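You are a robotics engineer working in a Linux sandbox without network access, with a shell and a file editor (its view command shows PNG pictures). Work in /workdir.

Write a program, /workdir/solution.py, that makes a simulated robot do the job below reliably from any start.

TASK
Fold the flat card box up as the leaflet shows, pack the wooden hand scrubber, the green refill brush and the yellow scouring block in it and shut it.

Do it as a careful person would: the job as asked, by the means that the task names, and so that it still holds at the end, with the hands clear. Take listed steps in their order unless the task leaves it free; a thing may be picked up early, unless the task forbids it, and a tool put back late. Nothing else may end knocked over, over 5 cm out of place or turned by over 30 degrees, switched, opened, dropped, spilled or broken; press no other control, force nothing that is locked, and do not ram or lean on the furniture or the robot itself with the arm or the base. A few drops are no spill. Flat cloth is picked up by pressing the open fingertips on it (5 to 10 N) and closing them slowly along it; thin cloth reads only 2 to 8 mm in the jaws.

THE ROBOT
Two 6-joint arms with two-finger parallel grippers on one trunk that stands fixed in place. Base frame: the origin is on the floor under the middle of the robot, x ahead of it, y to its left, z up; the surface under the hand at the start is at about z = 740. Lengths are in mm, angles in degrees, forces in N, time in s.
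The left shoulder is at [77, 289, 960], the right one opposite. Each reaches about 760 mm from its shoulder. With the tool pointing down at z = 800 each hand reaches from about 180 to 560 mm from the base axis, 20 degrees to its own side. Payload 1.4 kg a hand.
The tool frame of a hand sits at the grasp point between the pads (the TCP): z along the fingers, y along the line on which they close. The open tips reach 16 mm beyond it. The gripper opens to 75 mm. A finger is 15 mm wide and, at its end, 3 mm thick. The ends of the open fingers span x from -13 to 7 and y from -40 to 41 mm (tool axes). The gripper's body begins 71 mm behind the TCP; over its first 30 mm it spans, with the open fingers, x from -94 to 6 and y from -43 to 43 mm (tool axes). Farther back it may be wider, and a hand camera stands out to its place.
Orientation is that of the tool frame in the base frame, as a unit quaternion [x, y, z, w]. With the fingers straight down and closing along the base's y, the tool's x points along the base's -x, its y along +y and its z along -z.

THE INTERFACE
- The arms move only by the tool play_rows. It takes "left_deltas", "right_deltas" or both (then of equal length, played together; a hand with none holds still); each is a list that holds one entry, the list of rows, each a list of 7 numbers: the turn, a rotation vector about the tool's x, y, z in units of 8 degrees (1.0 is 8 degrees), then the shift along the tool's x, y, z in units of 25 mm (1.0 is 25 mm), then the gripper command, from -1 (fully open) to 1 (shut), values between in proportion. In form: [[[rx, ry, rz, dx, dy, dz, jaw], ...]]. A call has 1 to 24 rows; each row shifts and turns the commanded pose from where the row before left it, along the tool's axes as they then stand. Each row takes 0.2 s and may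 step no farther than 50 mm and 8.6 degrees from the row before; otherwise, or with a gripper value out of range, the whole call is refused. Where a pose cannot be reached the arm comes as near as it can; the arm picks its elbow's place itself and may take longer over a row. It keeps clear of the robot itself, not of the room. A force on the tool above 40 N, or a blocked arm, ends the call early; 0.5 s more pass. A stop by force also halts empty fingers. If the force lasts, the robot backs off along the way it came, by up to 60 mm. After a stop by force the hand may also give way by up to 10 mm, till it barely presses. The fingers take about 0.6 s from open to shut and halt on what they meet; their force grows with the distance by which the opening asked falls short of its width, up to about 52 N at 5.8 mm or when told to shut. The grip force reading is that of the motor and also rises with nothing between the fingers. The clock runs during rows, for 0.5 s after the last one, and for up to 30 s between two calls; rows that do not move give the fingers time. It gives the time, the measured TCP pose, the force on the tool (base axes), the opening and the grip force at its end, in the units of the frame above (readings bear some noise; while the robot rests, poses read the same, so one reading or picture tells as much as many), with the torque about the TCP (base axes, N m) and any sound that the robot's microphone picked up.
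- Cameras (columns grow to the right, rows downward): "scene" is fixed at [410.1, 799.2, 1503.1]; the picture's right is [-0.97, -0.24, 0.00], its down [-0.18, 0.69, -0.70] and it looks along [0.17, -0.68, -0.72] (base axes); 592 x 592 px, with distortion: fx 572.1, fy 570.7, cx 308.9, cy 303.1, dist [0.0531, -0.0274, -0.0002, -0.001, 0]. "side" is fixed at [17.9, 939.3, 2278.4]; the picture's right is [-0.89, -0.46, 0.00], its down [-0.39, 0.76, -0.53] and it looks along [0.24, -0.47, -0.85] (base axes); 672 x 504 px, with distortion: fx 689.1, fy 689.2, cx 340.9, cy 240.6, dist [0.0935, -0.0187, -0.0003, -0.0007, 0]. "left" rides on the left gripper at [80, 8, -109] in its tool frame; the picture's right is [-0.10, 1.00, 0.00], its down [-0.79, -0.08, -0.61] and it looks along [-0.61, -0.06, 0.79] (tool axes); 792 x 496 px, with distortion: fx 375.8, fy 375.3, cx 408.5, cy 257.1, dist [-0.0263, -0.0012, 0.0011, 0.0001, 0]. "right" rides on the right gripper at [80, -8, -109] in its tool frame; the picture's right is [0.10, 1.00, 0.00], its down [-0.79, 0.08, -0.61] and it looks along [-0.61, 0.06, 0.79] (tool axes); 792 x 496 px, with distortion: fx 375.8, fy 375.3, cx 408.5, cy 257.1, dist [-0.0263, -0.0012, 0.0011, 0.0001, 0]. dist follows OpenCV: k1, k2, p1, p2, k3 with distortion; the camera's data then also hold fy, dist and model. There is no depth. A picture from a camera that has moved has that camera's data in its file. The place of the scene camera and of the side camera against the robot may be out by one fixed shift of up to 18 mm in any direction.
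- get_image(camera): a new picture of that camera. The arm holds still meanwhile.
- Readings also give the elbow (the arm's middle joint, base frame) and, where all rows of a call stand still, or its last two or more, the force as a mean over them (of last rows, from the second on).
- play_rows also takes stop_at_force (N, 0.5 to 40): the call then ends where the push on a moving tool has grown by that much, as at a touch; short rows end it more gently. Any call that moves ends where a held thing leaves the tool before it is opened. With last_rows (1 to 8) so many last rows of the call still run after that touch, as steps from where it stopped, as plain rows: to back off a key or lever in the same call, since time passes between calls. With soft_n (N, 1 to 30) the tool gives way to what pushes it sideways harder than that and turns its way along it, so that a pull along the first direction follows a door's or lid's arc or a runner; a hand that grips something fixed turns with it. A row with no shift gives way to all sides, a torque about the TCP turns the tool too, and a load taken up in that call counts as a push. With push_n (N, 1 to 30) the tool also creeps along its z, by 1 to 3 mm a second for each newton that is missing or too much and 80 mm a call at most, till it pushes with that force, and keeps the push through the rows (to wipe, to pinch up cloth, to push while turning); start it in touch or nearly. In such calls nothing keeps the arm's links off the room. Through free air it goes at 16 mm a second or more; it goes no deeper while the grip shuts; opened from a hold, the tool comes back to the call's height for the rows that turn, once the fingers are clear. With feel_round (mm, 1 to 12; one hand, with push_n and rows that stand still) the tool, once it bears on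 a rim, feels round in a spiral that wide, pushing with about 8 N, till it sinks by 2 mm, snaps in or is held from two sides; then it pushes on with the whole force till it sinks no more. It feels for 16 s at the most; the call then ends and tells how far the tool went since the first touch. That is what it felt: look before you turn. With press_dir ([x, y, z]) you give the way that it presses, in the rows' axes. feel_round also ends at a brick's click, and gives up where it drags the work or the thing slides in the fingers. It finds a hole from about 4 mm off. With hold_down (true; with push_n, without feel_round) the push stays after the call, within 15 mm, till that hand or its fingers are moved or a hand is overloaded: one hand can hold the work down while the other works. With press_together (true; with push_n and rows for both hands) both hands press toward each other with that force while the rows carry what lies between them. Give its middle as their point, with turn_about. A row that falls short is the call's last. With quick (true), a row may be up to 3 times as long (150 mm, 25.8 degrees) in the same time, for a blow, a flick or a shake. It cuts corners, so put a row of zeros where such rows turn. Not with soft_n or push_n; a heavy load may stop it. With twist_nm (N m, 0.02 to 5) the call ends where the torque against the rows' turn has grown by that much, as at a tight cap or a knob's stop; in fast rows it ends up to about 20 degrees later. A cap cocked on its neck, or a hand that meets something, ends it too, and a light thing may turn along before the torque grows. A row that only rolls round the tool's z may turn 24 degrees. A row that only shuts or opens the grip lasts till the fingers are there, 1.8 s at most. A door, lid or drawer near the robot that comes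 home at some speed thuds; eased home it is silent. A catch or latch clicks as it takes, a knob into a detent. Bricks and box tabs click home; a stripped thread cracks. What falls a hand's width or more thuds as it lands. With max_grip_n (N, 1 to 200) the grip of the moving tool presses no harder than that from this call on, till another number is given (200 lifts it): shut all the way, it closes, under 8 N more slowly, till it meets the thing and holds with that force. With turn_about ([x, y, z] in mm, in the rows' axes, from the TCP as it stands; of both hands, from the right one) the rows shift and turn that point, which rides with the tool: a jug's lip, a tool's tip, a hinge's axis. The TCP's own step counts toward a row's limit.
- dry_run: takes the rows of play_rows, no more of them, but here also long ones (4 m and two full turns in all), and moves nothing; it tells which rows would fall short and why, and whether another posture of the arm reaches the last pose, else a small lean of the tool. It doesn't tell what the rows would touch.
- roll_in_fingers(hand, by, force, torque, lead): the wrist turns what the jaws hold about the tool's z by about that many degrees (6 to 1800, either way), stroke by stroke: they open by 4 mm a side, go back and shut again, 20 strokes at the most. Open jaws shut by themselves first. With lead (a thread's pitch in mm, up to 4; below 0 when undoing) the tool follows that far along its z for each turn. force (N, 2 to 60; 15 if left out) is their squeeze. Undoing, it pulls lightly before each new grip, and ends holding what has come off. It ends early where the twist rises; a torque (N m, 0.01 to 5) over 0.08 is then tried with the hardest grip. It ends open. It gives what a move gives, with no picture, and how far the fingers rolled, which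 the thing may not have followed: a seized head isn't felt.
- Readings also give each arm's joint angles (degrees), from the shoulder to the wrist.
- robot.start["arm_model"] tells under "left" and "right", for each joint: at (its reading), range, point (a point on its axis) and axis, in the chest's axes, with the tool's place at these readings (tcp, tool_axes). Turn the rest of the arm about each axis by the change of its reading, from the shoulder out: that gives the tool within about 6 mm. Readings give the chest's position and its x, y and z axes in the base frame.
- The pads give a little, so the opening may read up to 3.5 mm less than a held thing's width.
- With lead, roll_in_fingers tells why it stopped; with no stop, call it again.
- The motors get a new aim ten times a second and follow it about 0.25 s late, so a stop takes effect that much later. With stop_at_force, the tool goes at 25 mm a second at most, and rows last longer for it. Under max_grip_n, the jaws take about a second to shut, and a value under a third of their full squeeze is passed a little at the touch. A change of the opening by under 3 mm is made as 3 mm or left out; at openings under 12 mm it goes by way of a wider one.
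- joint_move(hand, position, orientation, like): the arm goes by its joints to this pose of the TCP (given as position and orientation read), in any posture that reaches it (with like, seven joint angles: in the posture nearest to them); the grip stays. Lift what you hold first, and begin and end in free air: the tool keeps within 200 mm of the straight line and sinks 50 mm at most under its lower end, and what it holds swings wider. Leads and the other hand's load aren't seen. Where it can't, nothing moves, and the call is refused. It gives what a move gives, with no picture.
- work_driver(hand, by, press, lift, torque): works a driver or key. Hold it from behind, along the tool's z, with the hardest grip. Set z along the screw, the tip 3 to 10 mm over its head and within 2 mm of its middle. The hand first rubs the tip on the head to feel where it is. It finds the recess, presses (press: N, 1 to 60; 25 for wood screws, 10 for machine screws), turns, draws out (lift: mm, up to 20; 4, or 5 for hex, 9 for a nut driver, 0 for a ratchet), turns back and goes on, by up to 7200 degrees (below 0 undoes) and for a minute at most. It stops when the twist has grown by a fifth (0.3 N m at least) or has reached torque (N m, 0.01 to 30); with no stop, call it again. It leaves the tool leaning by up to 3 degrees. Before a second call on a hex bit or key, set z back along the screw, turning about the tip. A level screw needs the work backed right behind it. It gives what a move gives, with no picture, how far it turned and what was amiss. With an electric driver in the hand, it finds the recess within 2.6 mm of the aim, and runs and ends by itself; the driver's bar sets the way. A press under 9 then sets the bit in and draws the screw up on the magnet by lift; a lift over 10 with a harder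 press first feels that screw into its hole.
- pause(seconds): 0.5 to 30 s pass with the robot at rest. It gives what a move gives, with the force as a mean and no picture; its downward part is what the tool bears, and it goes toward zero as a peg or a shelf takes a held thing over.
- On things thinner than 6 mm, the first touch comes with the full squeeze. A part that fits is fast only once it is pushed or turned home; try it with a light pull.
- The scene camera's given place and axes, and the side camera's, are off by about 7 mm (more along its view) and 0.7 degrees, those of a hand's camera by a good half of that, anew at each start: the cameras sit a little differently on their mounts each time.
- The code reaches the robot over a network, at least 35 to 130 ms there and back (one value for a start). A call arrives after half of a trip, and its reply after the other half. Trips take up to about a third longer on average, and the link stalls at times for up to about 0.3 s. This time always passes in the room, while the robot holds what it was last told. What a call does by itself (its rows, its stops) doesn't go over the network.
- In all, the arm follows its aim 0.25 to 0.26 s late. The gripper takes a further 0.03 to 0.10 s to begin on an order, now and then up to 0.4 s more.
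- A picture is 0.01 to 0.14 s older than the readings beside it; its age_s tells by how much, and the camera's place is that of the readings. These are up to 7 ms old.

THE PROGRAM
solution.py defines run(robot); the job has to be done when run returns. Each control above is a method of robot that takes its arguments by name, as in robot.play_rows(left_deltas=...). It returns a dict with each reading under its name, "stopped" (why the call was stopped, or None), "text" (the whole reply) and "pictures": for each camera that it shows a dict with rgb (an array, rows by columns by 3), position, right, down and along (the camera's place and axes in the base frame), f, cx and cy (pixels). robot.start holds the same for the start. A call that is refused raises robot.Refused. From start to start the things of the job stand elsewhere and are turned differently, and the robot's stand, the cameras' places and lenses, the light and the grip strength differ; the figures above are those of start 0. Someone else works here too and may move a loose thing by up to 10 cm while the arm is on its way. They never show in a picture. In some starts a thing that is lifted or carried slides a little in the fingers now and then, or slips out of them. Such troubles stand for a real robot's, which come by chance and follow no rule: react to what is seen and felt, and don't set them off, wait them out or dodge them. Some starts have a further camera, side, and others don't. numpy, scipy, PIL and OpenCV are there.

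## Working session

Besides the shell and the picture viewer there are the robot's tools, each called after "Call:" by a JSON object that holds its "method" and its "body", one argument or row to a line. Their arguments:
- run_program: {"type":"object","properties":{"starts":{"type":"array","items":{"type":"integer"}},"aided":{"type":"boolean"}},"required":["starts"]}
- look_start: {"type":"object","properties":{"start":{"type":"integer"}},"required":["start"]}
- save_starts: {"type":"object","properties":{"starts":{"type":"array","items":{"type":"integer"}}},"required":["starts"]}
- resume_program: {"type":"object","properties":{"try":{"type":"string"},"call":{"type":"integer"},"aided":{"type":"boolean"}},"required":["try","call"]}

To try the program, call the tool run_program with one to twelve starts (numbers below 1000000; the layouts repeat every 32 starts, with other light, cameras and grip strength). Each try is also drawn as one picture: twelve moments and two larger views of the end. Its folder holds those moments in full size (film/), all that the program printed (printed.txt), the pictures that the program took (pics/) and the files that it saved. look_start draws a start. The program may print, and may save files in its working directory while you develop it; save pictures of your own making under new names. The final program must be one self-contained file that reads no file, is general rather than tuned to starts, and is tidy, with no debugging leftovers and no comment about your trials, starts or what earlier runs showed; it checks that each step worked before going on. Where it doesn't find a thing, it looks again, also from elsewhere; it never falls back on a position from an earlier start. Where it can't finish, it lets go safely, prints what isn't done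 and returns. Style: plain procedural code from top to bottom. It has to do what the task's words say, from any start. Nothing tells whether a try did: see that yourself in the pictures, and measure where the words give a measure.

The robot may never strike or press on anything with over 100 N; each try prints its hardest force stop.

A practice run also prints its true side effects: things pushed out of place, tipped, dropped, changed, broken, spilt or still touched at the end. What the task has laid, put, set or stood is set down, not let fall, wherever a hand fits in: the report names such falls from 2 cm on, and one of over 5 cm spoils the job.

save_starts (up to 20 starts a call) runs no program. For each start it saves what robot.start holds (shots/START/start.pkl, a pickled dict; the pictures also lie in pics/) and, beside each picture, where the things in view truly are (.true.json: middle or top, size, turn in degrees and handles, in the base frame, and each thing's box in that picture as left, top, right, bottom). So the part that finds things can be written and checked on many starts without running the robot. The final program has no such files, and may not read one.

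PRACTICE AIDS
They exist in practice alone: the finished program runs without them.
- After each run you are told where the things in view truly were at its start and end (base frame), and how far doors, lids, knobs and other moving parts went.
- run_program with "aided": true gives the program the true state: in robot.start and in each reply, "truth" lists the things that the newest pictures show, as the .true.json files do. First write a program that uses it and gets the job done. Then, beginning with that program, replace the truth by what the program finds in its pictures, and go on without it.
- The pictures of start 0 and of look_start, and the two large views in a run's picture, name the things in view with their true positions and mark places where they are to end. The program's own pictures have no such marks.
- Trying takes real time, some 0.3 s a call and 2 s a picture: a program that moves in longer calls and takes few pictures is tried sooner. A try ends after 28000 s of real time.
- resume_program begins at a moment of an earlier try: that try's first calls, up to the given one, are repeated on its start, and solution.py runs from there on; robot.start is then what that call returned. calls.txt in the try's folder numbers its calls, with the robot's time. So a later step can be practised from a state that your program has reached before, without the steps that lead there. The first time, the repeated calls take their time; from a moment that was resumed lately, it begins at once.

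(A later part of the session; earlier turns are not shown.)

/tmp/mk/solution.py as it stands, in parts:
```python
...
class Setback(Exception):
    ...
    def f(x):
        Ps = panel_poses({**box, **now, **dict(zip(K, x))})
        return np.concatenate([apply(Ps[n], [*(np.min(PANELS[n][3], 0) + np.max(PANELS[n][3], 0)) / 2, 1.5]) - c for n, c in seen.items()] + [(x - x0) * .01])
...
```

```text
truly, at the end (base frame, mm): flat card box middle [394.0, 110.0, 741.0], turned -8.0 degrees; wooden hand scrubber middle [419.0, 85.0, 753.0], turned -7.0 degrees; flat card box inside top [394.0, 111.0, 743.0], turned -8.0 degrees; green refill brush middle [427.0, 139.0, 753.0], turned 178.0 degrees; yellow scouring block middle [355.0, 128.0, 753.0], turned 82.0 degrees; flat card box wall top middle [384.0, 37.0, 795.0], turned to 82.5 degrees (shut 90.0, open 0.0); flat card box left back ear middle [337.0, 191.0, 768.0], turned to 89.5 degrees (shut 90.0, open 0.0); flat card box lid middle [395.0, 117.0, 791.0], turned to 94.9 degrees (shut 90.0, open 0.0); flat card box left lid wing middle [304.0, 127.0, 771.0], turned to 91.4 degrees (shut 90.0, open 0.0); flat card box left side middle [298.0, 123.0, 768.0], turned to 90.1 degrees (shut 90.0, open 0.0); flat card box front wall middle [384.0, 34.0, 768.0], turned to 89.5 degrees (shut 90.0, open 0.0); flat card box left front ear middle [318.0, 46.0, 768.0], turned to 89.6 degrees (shut 90.0, open 0.0); flat card box inner wall middle [385.0, 41.0, 769.0], turned to 96.7 degrees (shut 90.0, open 0.0); flat card box back wall middle [404.0, 187.0, 768.0], turned to 87.8 degrees (shut 90.0, open 0.0); flat card box lid flap middle [385.0, 45.0, 766.0], turned to 84.9 degrees (shut 90.0, open 0.0); flat card box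 right front ear middle [451.0, 28.0, 768.0], turned to 89.6 degrees (shut 90.0, open 0.0)
truly, parts that move: flat card box front wall turns from 90 (shut) to 0 (open) degrees: -0 at the start, -0.1 to 90.6 on the way, 89.5 at the end; flat card box left front ear turns from 90 (shut) to 0 (open) degrees: -0 at the start, -39.7 to 147.6 on the way, 89.6 at the end; flat card box wall top turns from 90 (shut) to 0 (open) degrees: -0 at the start, -0 to 97.8 on the way, 82.5 at the end; flat card box left side turns from 90 (shut) to 0 (open) degrees: -0 at the start, -0 to 149.9 on the way, 90.1 at the end; flat card box inner wall turns from 90 (shut) to 0 (open) degrees: 0 at the start, -0.1 to 109 on the way, 96.7 at the end; flat card box back wall turns from 90 (shut) to 0 (open) degrees: -0 at the start, -1.3 to 90.5 on the way, 87.8 at the end; flat card box right front ear turns from 90 (shut) to 0 (open) degrees: -0 at the start, -39 to 162.9 on the way, 89.6 at the end; flat card box left back ear turns from 90 (shut) to 0 (open) degrees: 0 at the start, -39.7 to 157.4 on the way, 89.5 at the end

start 467: the program ran to its end; ended at 1937 s after 1102 calls; force stops 0; side effects: none; picture: runs/076_start467/film.png
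truly, at the start (base frame, mm): flat card box middle [402.0, 225.0, 741.0], turned -24.0 degrees; wooden hand scrubber middle [345.0, -85.0, 754.0], turned -163.0 degrees; flat card box inside top [403.0, 226.0, 743.0], turned -24.0 degrees; green refill brush middle [362.0, -168.0, 754.0], turned 13.0 degrees; yellow scouring block middle [384.0, -250.0, 754.0], turned -170.0 degrees; grey order tray middle [365.0, -167.0, 746.0], turned -167.0 degrees; flat card box inner wall middle [336.0, 76.0, 741.0], turned to 0.0 degrees (shut 90.0, open 0.0); flat card box left front ear middle [248.0, 181.0, 741.0], turned to -0.0 degrees (shut 90.0, open 0.0); flat card box wall top middle [348.0, 103.0, 741.0], turned to -0.0 degrees (shut 90.0, open 0.0); flat card box front wall middle [360.0, 130.0, 741.0], turned to -0.0 degrees (shut 90.0, open 0.0); flat card box left side middle [290.0, 275.0, 741.0], turned to 0.0 degrees (shut 90.0, open 0.0); flat card box right front ear middle [473.0, 81.0, 741.0], turned to -0.0 degrees (shut 90.0, open 0.0); flat card box right side middle [515.0, 175.0, 741.0], turned to 0.0 degrees (shut 90.0, open 0.0); flat card box left back ear middle [332.0, 369.0, 741.0], turned to 0.0 degrees (shut 90.0, open 0.0); flat card box back wall middle [444.0, 319.0, 741.0], turned to -0.0 degrees (shut 90.0, open 0.0); flat card box right back ear middle [556.0, 268.0, 741.0], turned to 0.0 degrees (shut 90.0, open 0.0)
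truly, at the end (base frame, mm): flat card box middle [383.0, 98.0, 741.0], turned -8.0 degrees; wooden hand scrubber middle [405.0, 75.0, 753.0], turned 172.0 degrees; flat card box inside top [383.0, 100.0, 743.0], turned -8.0 degrees; green refill brush middle [411.0, 127.0, 753.0], turned 133.0 degrees; yellow scouring block middle [343.0, 118.0, 753.0], turned -98.0 degrees; flat card box wall top middle [372.0, 25.0, 795.0], turned to 82.5 degrees (shut 90.0, open 0.0); flat card box left front ear middle [306.0, 35.0, 768.0], turned to 89.6 degrees (shut 90.0, open 0.0); flat card box front wall middle [372.0, 22.0, 768.0], turned to 89.5 degrees (shut 90.0, open 0.0); flat card box inner wall middle [373.0, 29.0, 769.0], turned to 96.7 degrees (shut 90.0, open 0.0); flat card box lid flap middle [373.0, 33.0, 766.0], turned to 84.9 degrees (shut 90.0, open 0.0); flat card box lid middle [384.0, 105.0, 791.0], turned to 94.8 degrees (shut 90.0, open 0.0); flat card box left back ear middle [327.0, 180.0, 768.0], turned to 89.5 degrees (shut 90.0, open 0.0); flat card box right front ear middle [438.0, 15.0, 768.0], turned to 89.6 degrees (shut 90.0, open 0.0); flat card box left lid wing middle [294.0, 116.0, 771.0], turned to 93.4 degrees (shut 90.0, open 0.0); flat card box left side middle [287.0, 112.0, 768.0], turned to 90.1 degrees (shut 90.0, open 0.0); flat card box back wall middle [394.0, 175.0, 768.0], turned to 87.8 degrees (shut 90.0, open 0.0)
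truly, parts that move: flat card box inner wall turns from 90 (shut) to 0 (open) degrees: 0 at the start, 0 to 109.2 on the way, 96.7 at the end; flat card box left front ear turns from 90 (shut) to 0 (open) degrees: -0 at the start, -23.9 to 151.6 on the way, 89.6 at the end; flat card box wall top turns from 90 (shut) to 0 (open) degrees: -0 at the start, -0 to 98.7 on the way, 82.5 at the end; flat card box front wall turns from 90 (shut) to 0 (open) degrees: -0 at the start, -0 to 90.6 on the way, 89.5 at the end; flat card box left side turns from 90 (shut) to 0 (open) degrees: 0 at the start, 0 to 145.1 on the way, 90.1 at the end; flat card box right front ear turns from 90 (shut) to 0 (open) degrees: -0 at the start, -51 to 164.9 on the way, 89.6 at the end; flat card box right side turns from 90 (shut) to 0 (open) degrees: 0 at the start, 0 to 153 on the way, 90.2 at the end; flat card box left back ear turns from 90 (shut) to 0 (open) degrees: 0 at the start, -23.9 to 159.7 on the way, 89.5 at the end
the wooden hand scrubber is no longer where it was

start 470: the program ran to its end; ended at 1872 s after 1059 calls; force stops 1, the hardest at 46 N; side effects: none; picture: runs/076_start470/film.png
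truly, at the start (base frame, mm): flat card box middle [384.0, 116.0, 741.0], turned -15.0 degrees; wooden hand scrubber middle [403.0, -165.0, 754.0], turned -83.0 degrees; flat card box inside top [384.0, 118.0, 743.0], turned -15.0 degrees; green refill brush middle [488.0, -163.0, 754.0], turned 93.0 degrees; yellow scouring block middle [573.0, -155.0, 754.0], turned -90.0 degrees; flat card box left side middle [265.0, 148.0, 741.0], turned to 0.0 degrees (shut 90.0, open 0.0); flat card box front wall middle [357.0, 17.0, 741.0], turned to -0.0 degrees (shut 90.0, open 0.0); flat card box left front ear middle [239.0, 49.0, 741.0], turned to -0.0 degrees (shut 90.0, open 0.0); flat card box wall top middle [349.0, -12.0, 741.0], turned to -0.0 degrees (shut 90.0, open 0.0); flat card box inner wall middle [342.0, -41.0, 741.0], turned to 0.0 degrees (shut 90.0, open 0.0); grey order tray middle [488.0, -160.0, 746.0], turned -87.0 degrees; flat card box back wall middle [411.0, 216.0, 741.0], turned to -0.0 degrees (shut 90.0, open 0.0); flat card box left back ear middle [292.0, 247.0, 741.0], turned to 0.0 degrees (shut 90.0, open 0.0); flat card box right side middle [503.0, 84.0, 741.0], turned to 0.0 degrees (shut 90.0, open 0.0); flat card box right front ear middle [476.0, -15.0, 741.0], turned to -0.0 degrees (shut 90.0, open 0.0); flat card box right back ear middle [529.0, 183.0, 741.0], turned to 0.0 degrees (shut 90.0, open 0.0)
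truly, at the end (base frame, mm): flat card box middle [380.0, 104.0, 741.0], turned -7.0 degrees; wooden hand scrubber middle [410.0, 79.0, 753.0], turned -6.0 degrees; flat card box inside top [380.0, 105.0, 743.0], turned -7.0 degrees; green refill brush middle [413.0, 137.0, 753.0], turned -168.0 degrees; yellow scouring block middle [341.0, 118.0, 753.0], turned -97.0 degrees; flat card box wall top middle [371.0, 31.0, 795.0], turned to 83.1 degrees (shut 90.0, open 0.0); flat card box front wall middle [371.0, 27.0, 768.0], turned to 89.5 degrees (shut 90.0, open 0.0); flat card box inner wall middle [372.0, 34.0, 769.0], turned to 96.1 degrees (shut 90.0, open 0.0); flat card box left front ear middle [305.0, 39.0, 768.0], turned to 89.6 degrees (shut 90.0, open 0.0); flat card box lid flap middle [372.0, 39.0, 766.0], turned to 84.9 degrees (shut 90.0, open 0.0); flat card box left back ear middle [322.0, 185.0, 768.0], turned to 89.5 degrees (shut 90.0, open 0.0); flat card box lid middle [381.0, 111.0, 791.0], turned to 94.8 degrees (shut 90.0, open 0.0); flat card box left lid wing middle [290.0, 119.0, 771.0], turned to 90.6 degrees (shut 90.0, open 0.0); flat card box right front ear middle [438.0, 23.0, 768.0], turned to 89.6 degrees (shut 90.0, open 0.0); flat card box left side middle [285.0, 115.0, 768.0], turned to 90.3 degrees (shut 90.0, open 0.0); flat card box back wall middle [389.0, 181.0, 768.0], turned to 87.8 degrees (shut 90.0, open 0.0)
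truly, parts that move: flat card box left side turns from 90 (shut) to 0 (open) degrees: 0 at the start, 0 to 158.5 on the way, 90.3 at the end; flat card box front wall turns from 90 (shut) to 0 (open) degrees: -0 at the start, -0 to 90.5 on the way, 89.5 at the end; flat card box left front ear turns from 90 (shut) to 0 (open) degrees: -0 at the start, -68.7 to 157.4 on the way, 89.6 at the end; flat card box wall top turns from 90 (shut) to 0 (open) degrees: -0 at the start, -0 to 98.7 on the way, 83.1 at the end; flat card box inner wall turns from 90 (shut) to 0 (open) degrees: 0 at the start, -1.6 to 104.9 on the way, 96.1 at the end; flat card box back wall turns from 90 (shut) to 0 (open) degrees: -0 at the start, -0.6 to 90.5 on the way, 87.8 at the end; flat card box left back ear turns from 90 (shut) to 0 (open) degrees: 0 at the start, -68.7 to 166.7 on the way, 89.5 at the end; flat card box right side turns from 90 (shut) to 0 (open) degrees: 0 at the start, 0 to 153.1 on the way, 90.4 at the end
the left arm was held up
the left hand is far off its path

start 473: the program ran to its end; ended at 2045 s after 1177 calls; force stops 0; side effects: none; picture: runs/076_start473/film.png
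truly, at the start (base frame, mm): flat card box middle [540.0, 195.0, 741.0], turned 43.0 degrees; wooden hand scrubber middle [682.0, -269.0, 754.0], turned 97.0 degrees; flat card box inside top [539.0, 196.0, 743.0], turned 43.0 degrees; green refill brush middle [597.0, -271.0, 754.0], turned -87.0 degrees; yellow scouring block middle [513.0, -279.0, 754.0], turned 90.0 degrees; flat card box left back ear middle [380.0, 187.0, 741.0], turned to 0.0 degrees (shut 90.0, open 0.0); flat card box left side middle [450.0, 111.0, 741.0], turned to 0.0 degrees (shut 90.0, open 0.0); flat card box left lid wing middle [319.0, 269.0, 741.0], turned to 0.0 degrees (shut 90.0, open 0.0); flat card box left front ear middle [519.0, 36.0, 741.0], turned to -0.0 degrees (shut 90.0, open 0.0); flat card box back wall middle [471.0, 271.0, 741.0], turned to -0.0 degrees (shut 90.0, open 0.0); flat card box lid middle [404.0, 343.0, 741.0], turned to 0.0 degrees (shut 90.0, open 0.0); flat card box front wall middle [610.0, 119.0, 741.0], turned to -0.0 degrees (shut 90.0, open 0.0); flat card box wall top middle [631.0, 97.0, 741.0], turned to -0.0 degrees (shut 90.0, open 0.0); flat card box lid flap middle [341.0, 412.0, 741.0], turned to 0.0 degrees (shut 90.0, open 0.0); flat card box inner wall middle [650.0, 75.0, 741.0], turned to 0.0 degrees (shut 90.0, open 0.0); flat card box right back ear middle [562.0, 353.0, 741.0], turned to 0.0 degrees (shut 90.0, open 0.0)
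truly, at the end (base frame, mm): flat card box middle [392.0, 110.0, 741.0], turned -7.0 degrees; wooden hand scrubber middle [422.0, 82.0, 753.0], turned 173.0 degrees; flat card box inside top [392.0, 111.0, 743.0], turned -7.0 degrees; green refill brush middle [425.0, 140.0, 753.0], turned -39.0 degrees; yellow scouring block middle [353.0, 124.0, 753.0], turned 81.0 degrees; flat card box wall top middle [383.0, 37.0, 795.0], turned to 86.1 degrees (shut 90.0, open 0.0); flat card box left front ear middle [317.0, 45.0, 767.0], turned to 89.6 degrees (shut 90.0, open 0.0); flat card box front wall middle [382.0, 34.0, 768.0], turned to 89.5 degrees (shut 90.0, open 0.0); flat card box inner wall middle [383.0, 41.0, 769.0], turned to 93.1 degrees (shut 90.0, open 0.0); flat card box lid middle [393.0, 117.0, 791.0], turned to 94.9 degrees (shut 90.0, open 0.0); flat card box lid flap middle [384.0, 45.0, 766.0], turned to 84.9 degrees (shut 90.0, open 0.0); flat card box left back ear middle [335.0, 191.0, 767.0], turned to 89.5 degrees (shut 90.0, open 0.0); flat card box right front ear middle [449.0, 28.0, 768.0], turned to 89.6 degrees (shut 90.0, open 0.0); flat card box left lid wing middle [302.0, 126.0, 771.0], turned to 90.2 degrees (shut 90.0, open 0.0); flat card box left side middle [297.0, 122.0, 768.0], turned to 91.1 degrees (shut 90.0, open 0.0); flat card box back wall middle [402.0, 187.0, 768.0], turned to 87.8 degrees (shut 90.0, open 0.0)
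truly, parts that move: flat card box left back ear turns from 90 (shut) to 0 (open) degrees: 0 at the start, -63.3 to 166.7 on the way, 89.5 at the end; flat card box left side turns from 90 (shut) to 0 (open) degrees: 0 at the start, 0 to 156.8 on the way, 91.1 at the end; flat card box left lid wing turns from 90 (shut) to 0 (open) degrees: 0 at the start, 0 to 167.5 on the way, 90.2 at the end; flat card box left front ear turns from 90 (shut) to 0 (open) degrees: -0 at the start, -63.3 to 165.1 on the way, 89.6 at the end; flat card box back wall turns from 90 (shut) to 0 (open) degrees: -0 at the start, -0.7 to 90.5 on the way, 87.8 at the end; flat card box lid turns from 90 (shut) to 0 (open) degrees: 0 at the start, -0.8 to 94.9 on the way, 94.9 at the end; flat card box front wall turns from 90 (shut) to 0 (open) degrees: -0 at the start, -0 to 90.5 on the way, 89.5 at the end; flat card box wall top turns from 90 (shut) to 0 (open) degrees: -0 at the start, -0 to 98.9 on the way, 86.1 at the end
the right arm was held up
the inner wall is not between the fingers
a finger came down on the yellow scouring block
the green refill brush was not found

start 476: the program ran to its end; ended at 1739 s after 995 calls; force stops 0; side effects: none; picture: runs/076_start476/film.png
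truly, at the start (base frame, mm): flat card box middle [404.0, 239.0, 741.0], turned -119.0 degrees; wooden hand scrubber middle [504.0, -78.0, 754.0], turned 137.0 degrees; flat card box inside top [405.0, 238.0, 743.0], turned -119.0 degrees; green refill brush middle [440.0, -134.0, 754.0], turned -47.0 degrees; yellow scouring block middle [379.0, -194.0, 754.0], turned 130.0 degrees; flat card box right side middle [344.0, 131.0, 741.0], turned to 0.0 degrees (shut 90.0, open 0.0); flat card box right front ear middle [255.0, 181.0, 741.0], turned to -0.0 degrees (shut 90.0, open 0.0); flat card box right back ear middle [434.0, 82.0, 741.0], turned to 0.0 degrees (shut 90.0, open 0.0); flat card box front wall middle [313.0, 289.0, 741.0], turned to -0.0 degrees (shut 90.0, open 0.0); flat card box wall top middle [287.0, 304.0, 741.0], turned to -0.0 degrees (shut 90.0, open 0.0); flat card box inner wall middle [262.0, 318.0, 741.0], turned to -0.0 degrees (shut 90.0, open 0.0); flat card box back wall middle [494.0, 189.0, 741.0], turned to -0.0 degrees (shut 90.0, open 0.0); flat card box right lid wing middle [529.0, 42.0, 741.0], turned to 0.0 degrees (shut 90.0, open 0.0); flat card box left side middle [463.0, 347.0, 741.0], turned to 0.0 degrees (shut 90.0, open 0.0); flat card box left front ear middle [374.0, 396.0, 741.0], turned to -0.0 degrees (shut 90.0, open 0.0); flat card box lid middle [580.0, 142.0, 741.0], turned to 0.0 degrees (shut 90.0, open 0.0)
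truly, at the end (base frame, mm): flat card box middle [392.0, 105.0, 741.0], turned -8.0 degrees; wooden hand scrubber middle [421.0, 81.0, 753.0], turned 173.0 degrees; flat card box inside top [392.0, 106.0, 743.0], turned -8.0 degrees; green refill brush middle [428.0, 141.0, 753.0], turned -110.0 degrees; yellow scouring block middle [354.0, 125.0, 753.0], turned -98.0 degrees; flat card box wall top middle [382.0, 32.0, 795.0], turned to 83.7 degrees (shut 90.0, open 0.0); flat card box lid middle [393.0, 112.0, 791.0], turned to 94.9 degrees (shut 90.0, open 0.0); flat card box left front ear middle [316.0, 41.0, 768.0], turned to 89.6 degrees (shut 90.0, open 0.0); flat card box left back ear middle [335.0, 186.0, 768.0], turned to 89.5 degrees (shut 90.0, open 0.0); flat card box inner wall middle [383.0, 36.0, 769.0], turned to 95.5 degrees (shut 90.0, open 0.0); flat card box front wall middle [382.0, 29.0, 768.0], turned to 89.5 degrees (shut 90.0, open 0.0); flat card box lid flap middle [383.0, 40.0, 766.0], turned to 84.9 degrees (shut 90.0, open 0.0); flat card box left lid wing middle [302.0, 122.0, 771.0], turned to 93.5 degrees (shut 90.0, open 0.0); flat card box left side middle [296.0, 118.0, 768.0], turned to 90.3 degrees (shut 90.0, open 0.0); flat card box back wall middle [402.0, 182.0, 768.0], turned to 87.8 degrees (shut 90.0, open 0.0); flat card box right front ear middle [448.0, 23.0, 768.0], turned to 89.6 degrees (shut 90.0, open 0.0)
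truly, parts that move: flat card box right side turns from 90 (shut) to 0 (open) degrees: 0 at the start, 0 to 153.8 on the way, 90.6 at the end; flat card box right front ear turns from 90 (shut) to 0 (open) degrees: -0 at the start, -54.3 to 166.5 on the way, 89.6 at the end; flat card box right back ear turns from 90 (shut) to 0 (open) degrees: 0 at the start, -54.3 to 172 on the way, 89.5 at the end; flat card box front wall turns from 90 (shut) to 0 (open) degrees: -0 at the start, -0.8 to 90.5 on the way, 89.5 at the end; flat card box wall top turns from 90 (shut) to 0 (open) degrees: -0 at the start, -0 to 98.7 on the way, 83.7 at the end; flat card box inner wall turns from 90 (shut) to 0 (open) degrees: -0 at the start, -1.3 to 103.9 on the way, 95.5 at the end; flat card box back wall turns from 90 (shut) to 0 (open) degrees: -0 at the start, -1.2 to 90.5 on the way, 87.8 at the end; flat card box right lid wing turns from 90 (shut) to 0 (open) degrees: 0 at the start, 0 to 169.2 on the way, 93 at the end
the left arm was held up
the box has moved

start 479: the program ran to its end; ended at 1763 s after 996 calls; force stops 0; side effects: none; picture: runs/076_start479/film.png
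truly, at the start (base frame, mm): flat card box middle [425.0, 184.0, 741.0], turned -54.0 degrees; wooden hand scrubber middle [617.0, -130.0, 754.0], turned 99.0 degrees; flat card box inside top [427.0, 185.0, 743.0], turned -54.0 degrees; green refill brush middle [532.0, -136.0, 754.0], turned -85.0 degrees; yellow scouring block middle [448.0, -147.0, 754.0], turned 92.0 degrees; flat card box wall top middle [317.0, 106.0, 741.0], turned to -0.0 degrees (shut 90.0, open 0.0); flat card box front wall middle [342.0, 123.0, 741.0], turned to -0.0 degrees (shut 90.0, open 0.0); flat card box inner wall middle [294.0, 89.0, 741.0], turned to -0.0 degrees (shut 90.0, open 0.0); flat card box left front ear middle [270.0, 224.0, 741.0], turned to -0.0 degrees (shut 90.0, open 0.0); flat card box right front ear middle [414.0, 24.0, 741.0], turned to -0.0 degrees (shut 90.0, open 0.0); flat card box left side middle [353.0, 284.0, 741.0], turned to 0.0 degrees (shut 90.0, open 0.0); flat card box right side middle [498.0, 84.0, 741.0], turned to 0.0 degrees (shut 90.0, open 0.0); flat card box back wall middle [509.0, 244.0, 741.0], turned to -0.0 degrees (shut 90.0, open 0.0); flat card box left back ear middle [437.0, 344.0, 741.0], turned to 0.0 degrees (shut 90.0, open 0.0); flat card box right back ear middle [581.0, 144.0, 741.0], turned to 0.0 degrees (shut 90.0, open 0.0); flat card box lid middle [589.0, 302.0, 741.0], turned to 0.0 degrees (shut 90.0, open 0.0)
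truly, at the end (base frame, mm): flat card box middle [407.0, 105.0, 741.0], turned -6.0 degrees; wooden hand scrubber middle [439.0, 81.0, 753.0], turned 175.0 degrees; flat card box inside top [407.0, 107.0, 743.0], turned -6.0 degrees; green refill brush middle [436.0, 139.0, 753.0], turned -54.0 degrees; yellow scouring block middle [363.0, 118.0, 753.0], turned 84.0 degrees; flat card box wall top middle [399.0, 32.0, 795.0], turned to 80.3 degrees (shut 90.0, open 0.0); flat card box front wall middle [399.0, 29.0, 768.0], turned to 89.5 degrees (shut 90.0, open 0.0); flat card box inner wall middle [399.0, 36.0, 770.0], turned to 98.8 degrees (shut 90.0, open 0.0); flat card box left front ear middle [332.0, 39.0, 768.0], turned to 89.6 degrees (shut 90.0, open 0.0); flat card box lid flap middle [400.0, 41.0, 768.0], turned to 85.8 degrees (shut 90.0, open 0.0); flat card box lid middle [407.0, 112.0, 792.0], turned to 94.0 degrees (shut 90.0, open 0.0); flat card box left back ear middle [347.0, 185.0, 768.0], turned to 89.5 degrees (shut 90.0, open 0.0); flat card box back wall middle [415.0, 183.0, 768.0], turned to 87.7 degrees (shut 90.0, open 0.0); flat card box left lid wing middle [316.0, 119.0, 772.0], turned to 90.3 degrees (shut 90.0, open 0.0); flat card box left side middle [311.0, 115.0, 768.0], turned to 89.9 degrees (shut 90.0, open 0.0); flat card box right lid wing middle [497.0, 100.0, 772.0], turned to 93.0 degrees (shut 90.0, open 0.0)
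truly, parts that move: flat card box wall top turns from 90 (shut) to 0 (open) degrees: -0 at the start, -0 to 97.9 on the way, 80.3 at the end; flat card box front wall turns from 90 (shut) to 0 (open) degrees: -0 at the start, -0 to 90.5 on the way, 89.5 at the end; flat card box inner wall turns from 90 (shut) to 0 (open) degrees: -0 at the start, -0 to 109.6 on the way, 98.8 at the end; flat card box left front ear turns from 90 (shut) to 0 (open) degrees: -0 at the start, -29.1 to 158.6 on the way, 89.6 at the end; flat card box right front ear turns from 90 (shut) to 0 (open) degrees: -0 at the start, -31.4 to 159.5 on the way, 89.6 at the end; flat card box left side turns from 90 (shut) to 0 (open) degrees: 0 at the start, 0 to 147.3 on the way, 89.9 at the end; flat card box right side turns from 90 (shut) to 0 (open) degrees: 0 at the start, 0 to 147.8 on the way, 89.6 at the end; flat card box back wall turns from 90 (shut) to 0 (open) degrees: -0 at the start, -1.3 to 90.5 on the way, 87.7 at the end
a finger came down on the wooden hand scrubber

start 482: the program ran to its end; ended at 1734 s after 996 calls; force stops 0; side effects: none; picture: runs/076_start482/film.png
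truly, at the start (base frame, mm): flat card box middle [436.0, 205.0, 741.0], turned -76.0 degrees; wooden hand scrubber middle [557.0, -82.0, 754.0], turned 180.0 degrees; flat card box inside top [437.0, 205.0, 743.0], turned -76.0 degrees; green refill brush middle [548.0, -166.0, 754.0], turned -4.0 degrees; yellow scouring block middle [545.0, -251.0, 754.0], turned 173.0 degrees; flat card box wall top middle [306.0, 173.0, 741.0], turned to -0.0 degrees (shut 90.0, open 0.0); flat card box inner wall middle [278.0, 166.0, 741.0], turned to 0.0 degrees (shut 90.0, open 0.0); flat card box front wall middle [335.0, 180.0, 741.0], turned to -0.0 degrees (shut 90.0, open 0.0); flat card box right front ear middle [366.0, 61.0, 741.0], turned to -0.0 degrees (shut 90.0, open 0.0); flat card box right side middle [465.0, 85.0, 741.0], turned to 0.0 degrees (shut 90.0, open 0.0); flat card box left front ear middle [307.0, 300.0, 741.0], turned to -0.0 degrees (shut 90.0, open 0.0); flat card box left side middle [406.0, 325.0, 741.0], turned to 0.0 degrees (shut 90.0, open 0.0); grey order tray middle [551.0, -167.0, 746.0], turned 176.0 degrees; flat card box back wall middle [536.0, 230.0, 741.0], turned to -0.0 degrees (shut 90.0, open 0.0); flat card box right back ear middle [565.0, 110.0, 741.0], turned to 0.0 degrees (shut 90.0, open 0.0); flat card box left back ear middle [506.0, 349.0, 741.0], turned to 0.0 degrees (shut 90.0, open 0.0)
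truly, at the end (base frame, mm): flat card box middle [384.0, 113.0, 741.0], turned -7.0 degrees; wooden hand scrubber middle [410.0, 90.0, 753.0], turned 173.0 degrees; green refill brush middle [416.0, 147.0, 753.0], turned -29.0 degrees; yellow scouring block middle [345.0, 135.0, 753.0], turned -98.0 degrees; flat card box wall top middle [374.0, 40.0, 795.0], turned to 81.5 degrees (shut 90.0, open 0.0); flat card box front wall middle [374.0, 37.0, 768.0], turned to 89.5 degrees (shut 90.0, open 0.0); flat card box inner wall middle [375.0, 44.0, 769.0], turned to 97.6 degrees (shut 90.0, open 0.0); flat card box left front ear middle [308.0, 49.0, 768.0], turned to 89.6 degrees (shut 90.0, open 0.0); flat card box lid flap middle [375.0, 48.0, 766.0], turned to 84.9 degrees (shut 90.0, open 0.0); flat card box lid middle [384.0, 120.0, 791.0], turned to 94.8 degrees (shut 90.0, open 0.0); flat card box left back ear middle [327.0, 194.0, 768.0], turned to 89.5 degrees (shut 90.0, open 0.0); flat card box right front ear middle [441.0, 31.0, 768.0], turned to 89.6 degrees (shut 90.0, open 0.0); flat card box left lid wing middle [293.0, 129.0, 771.0], turned to 89.8 degrees (shut 90.0, open 0.0); flat card box left side middle [288.0, 125.0, 768.0], turned to 90.6 degrees (shut 90.0, open 0.0); flat card box back wall middle [394.0, 190.0, 768.0], turned to 87.8 degrees (shut 90.0, open 0.0); flat card box right lid wing middle [474.0, 106.0, 771.0], turned to 93.9 degrees (shut 90.0, open 0.0)
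truly, parts that move: flat card box wall top turns from 90 (shut) to 0 (open) degrees: -0 at the start, -0 to 97.9 on the way, 81.5 at the end; flat card box inner wall turns from 90 (shut) to 0 (open) degrees: 0 at the start, -1.6 to 110 on the way, 97.6 at the end; flat card box front wall turns from 90 (shut) to 0 (open) degrees: -0 at the start, -3 to 90.6 on the way, 89.5 at the end; flat card box right front ear turns from 90 (shut) to 0 (open) degrees: -0 at the start, -38.4 to 163.2 on the way, 89.6 at the end; flat card box right side turns from 90 (shut) to 0 (open) degrees: 0 at the start, 0 to 149.8 on the way, 89.7 at the end; flat card box left front ear turns from 90 (shut) to 0 (open) degrees: -0 at the start, -40 to 163.8 on the way, 89.6 at the end; flat card box left side turns from 90 (shut) to 0 (open) degrees: 0 at the start, 0 to 150 on the way, 90.6 at the end; flat card box back wall turns from 90 (shut) to 0 (open) degrees: -0 at the start, -0.2 to 90.5 on the way, 87.8 at the end
```

```bash
cd /workdir; cmp solution.py runs/076_start482/solution.py && echo same; ls runs/076_start482/film; python3 - <<'EOF'
import cv2,glob,numpy as np
ims=[]
for r in sorted(glob.glob('runs/076_start*')):
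    fs=sorted(glob.glob(r+'/pics/*right.png'),key=lambda f:int(f.split('/')[-1].split('_')[0]))
    ims.append(cv2.putText(cv2.resize(cv2.imread(fs[-1])[:330,130:660],(396,248)),r[-3:],(5,20),0,.7,(0,255,255),2))
cv2.imwrite('/tmp/b.png',np.vstack([np.hstack(ims[i:i+4]) for i in range(0,len(ims),4)]))
EOF
grep -n -i -E "truth|open\(|pickle|debug|trial|imwrite" solution.py; grep -n "print(" solution.py
```

```text
same
00_0s.png
01_53s.png
02_104s.png
03_161s.png
04_255s.png
05_395s.png
06_605s.png
07_752s.png
08_930s.png
09_1149s.png
10_1416s.png
11_1734s.png
1016:def footprint(box, names=PANELS):
1028:    blank = footprint(S['box'])
1693:            print(setback)
2140:        print(f'{setback}; it was last over the box')
2270:            print(setback)
2275:    print(setback)
2392:        print(f'{setback}. Not done:', ', '.join(name for name, _ in STEPS[done:]))
```

View /tmp/b.png

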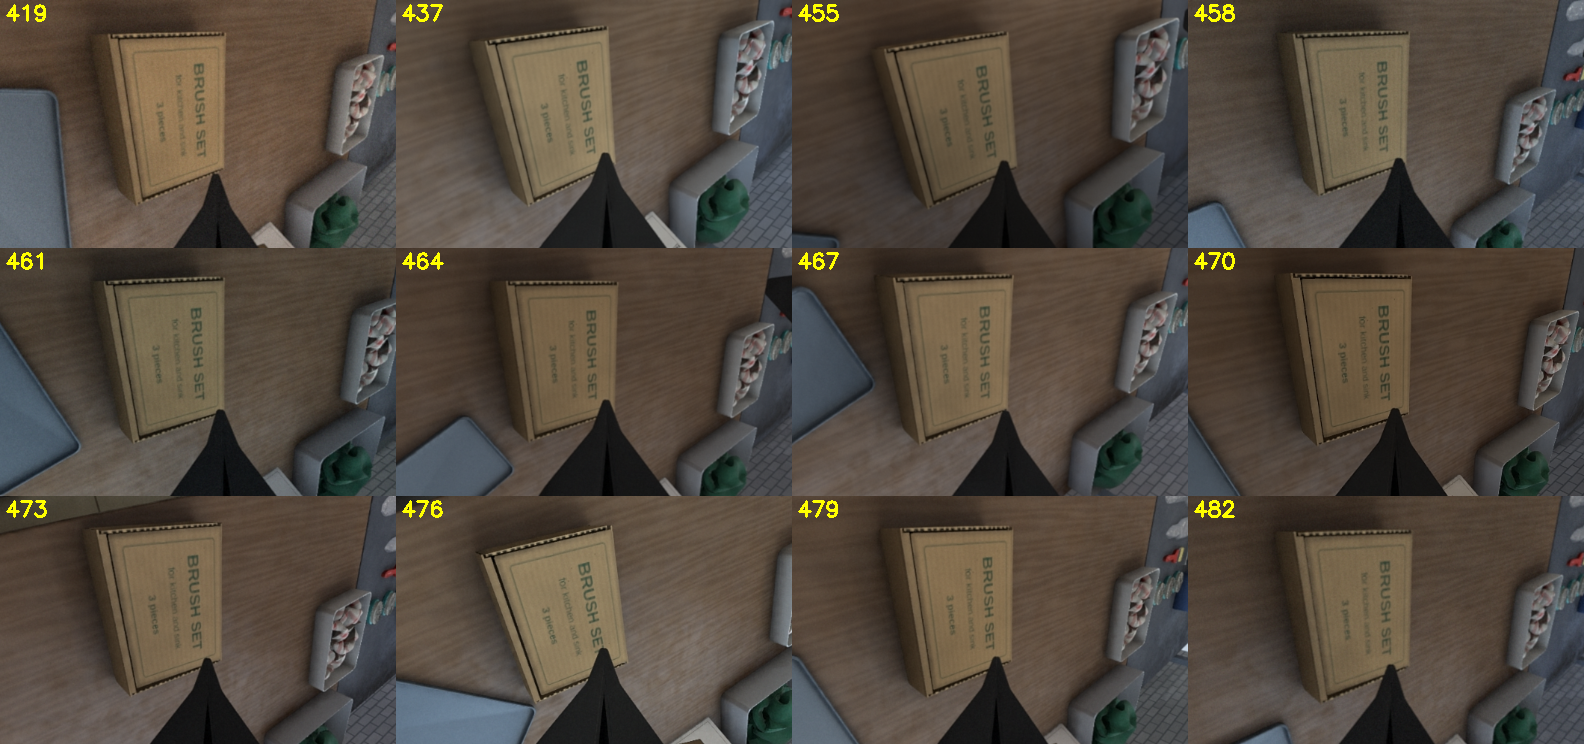

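View /workdir/runs/076_start473/film.png

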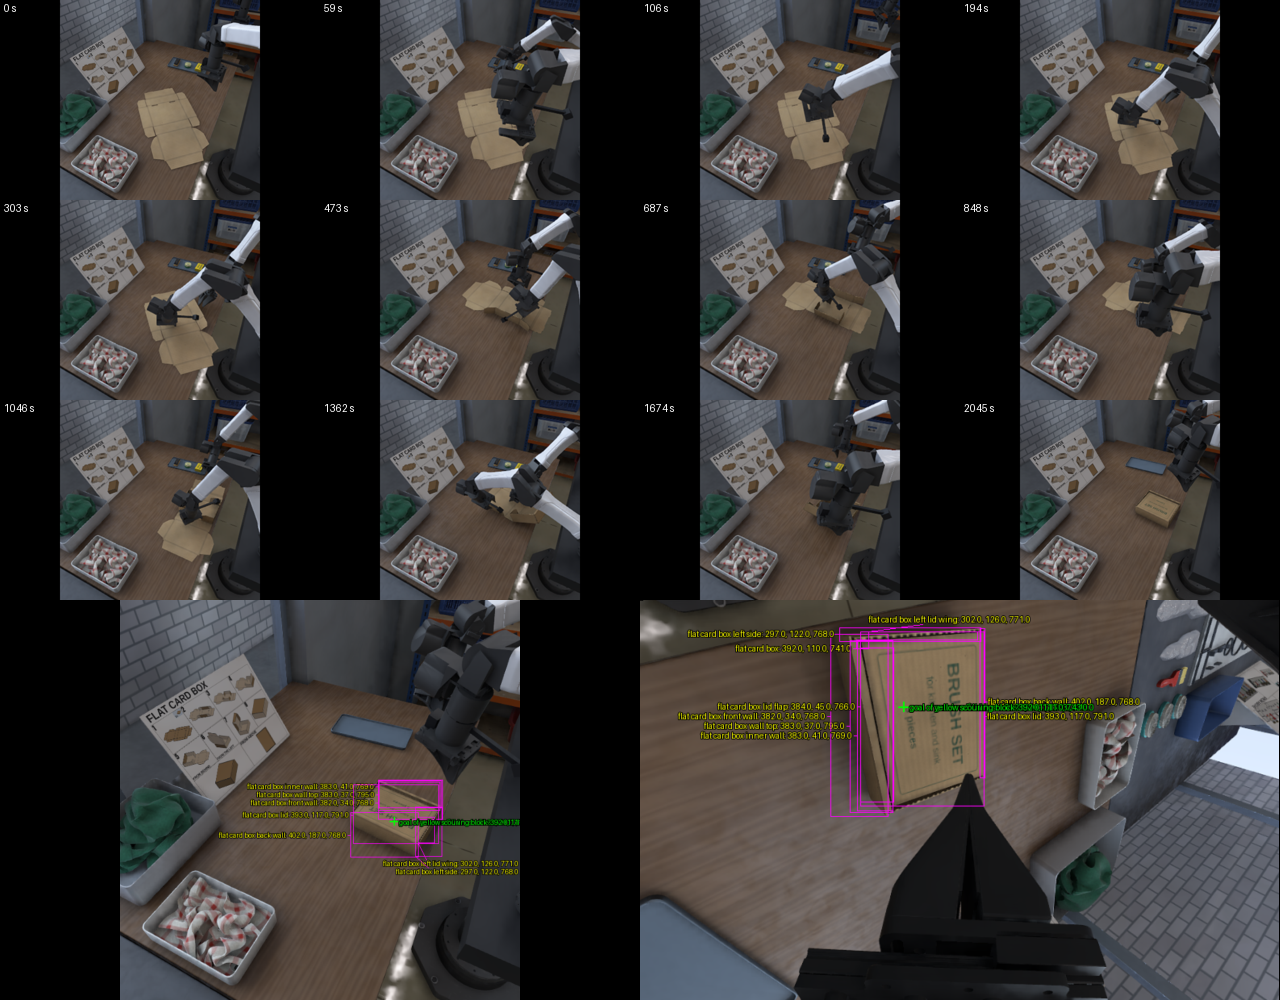

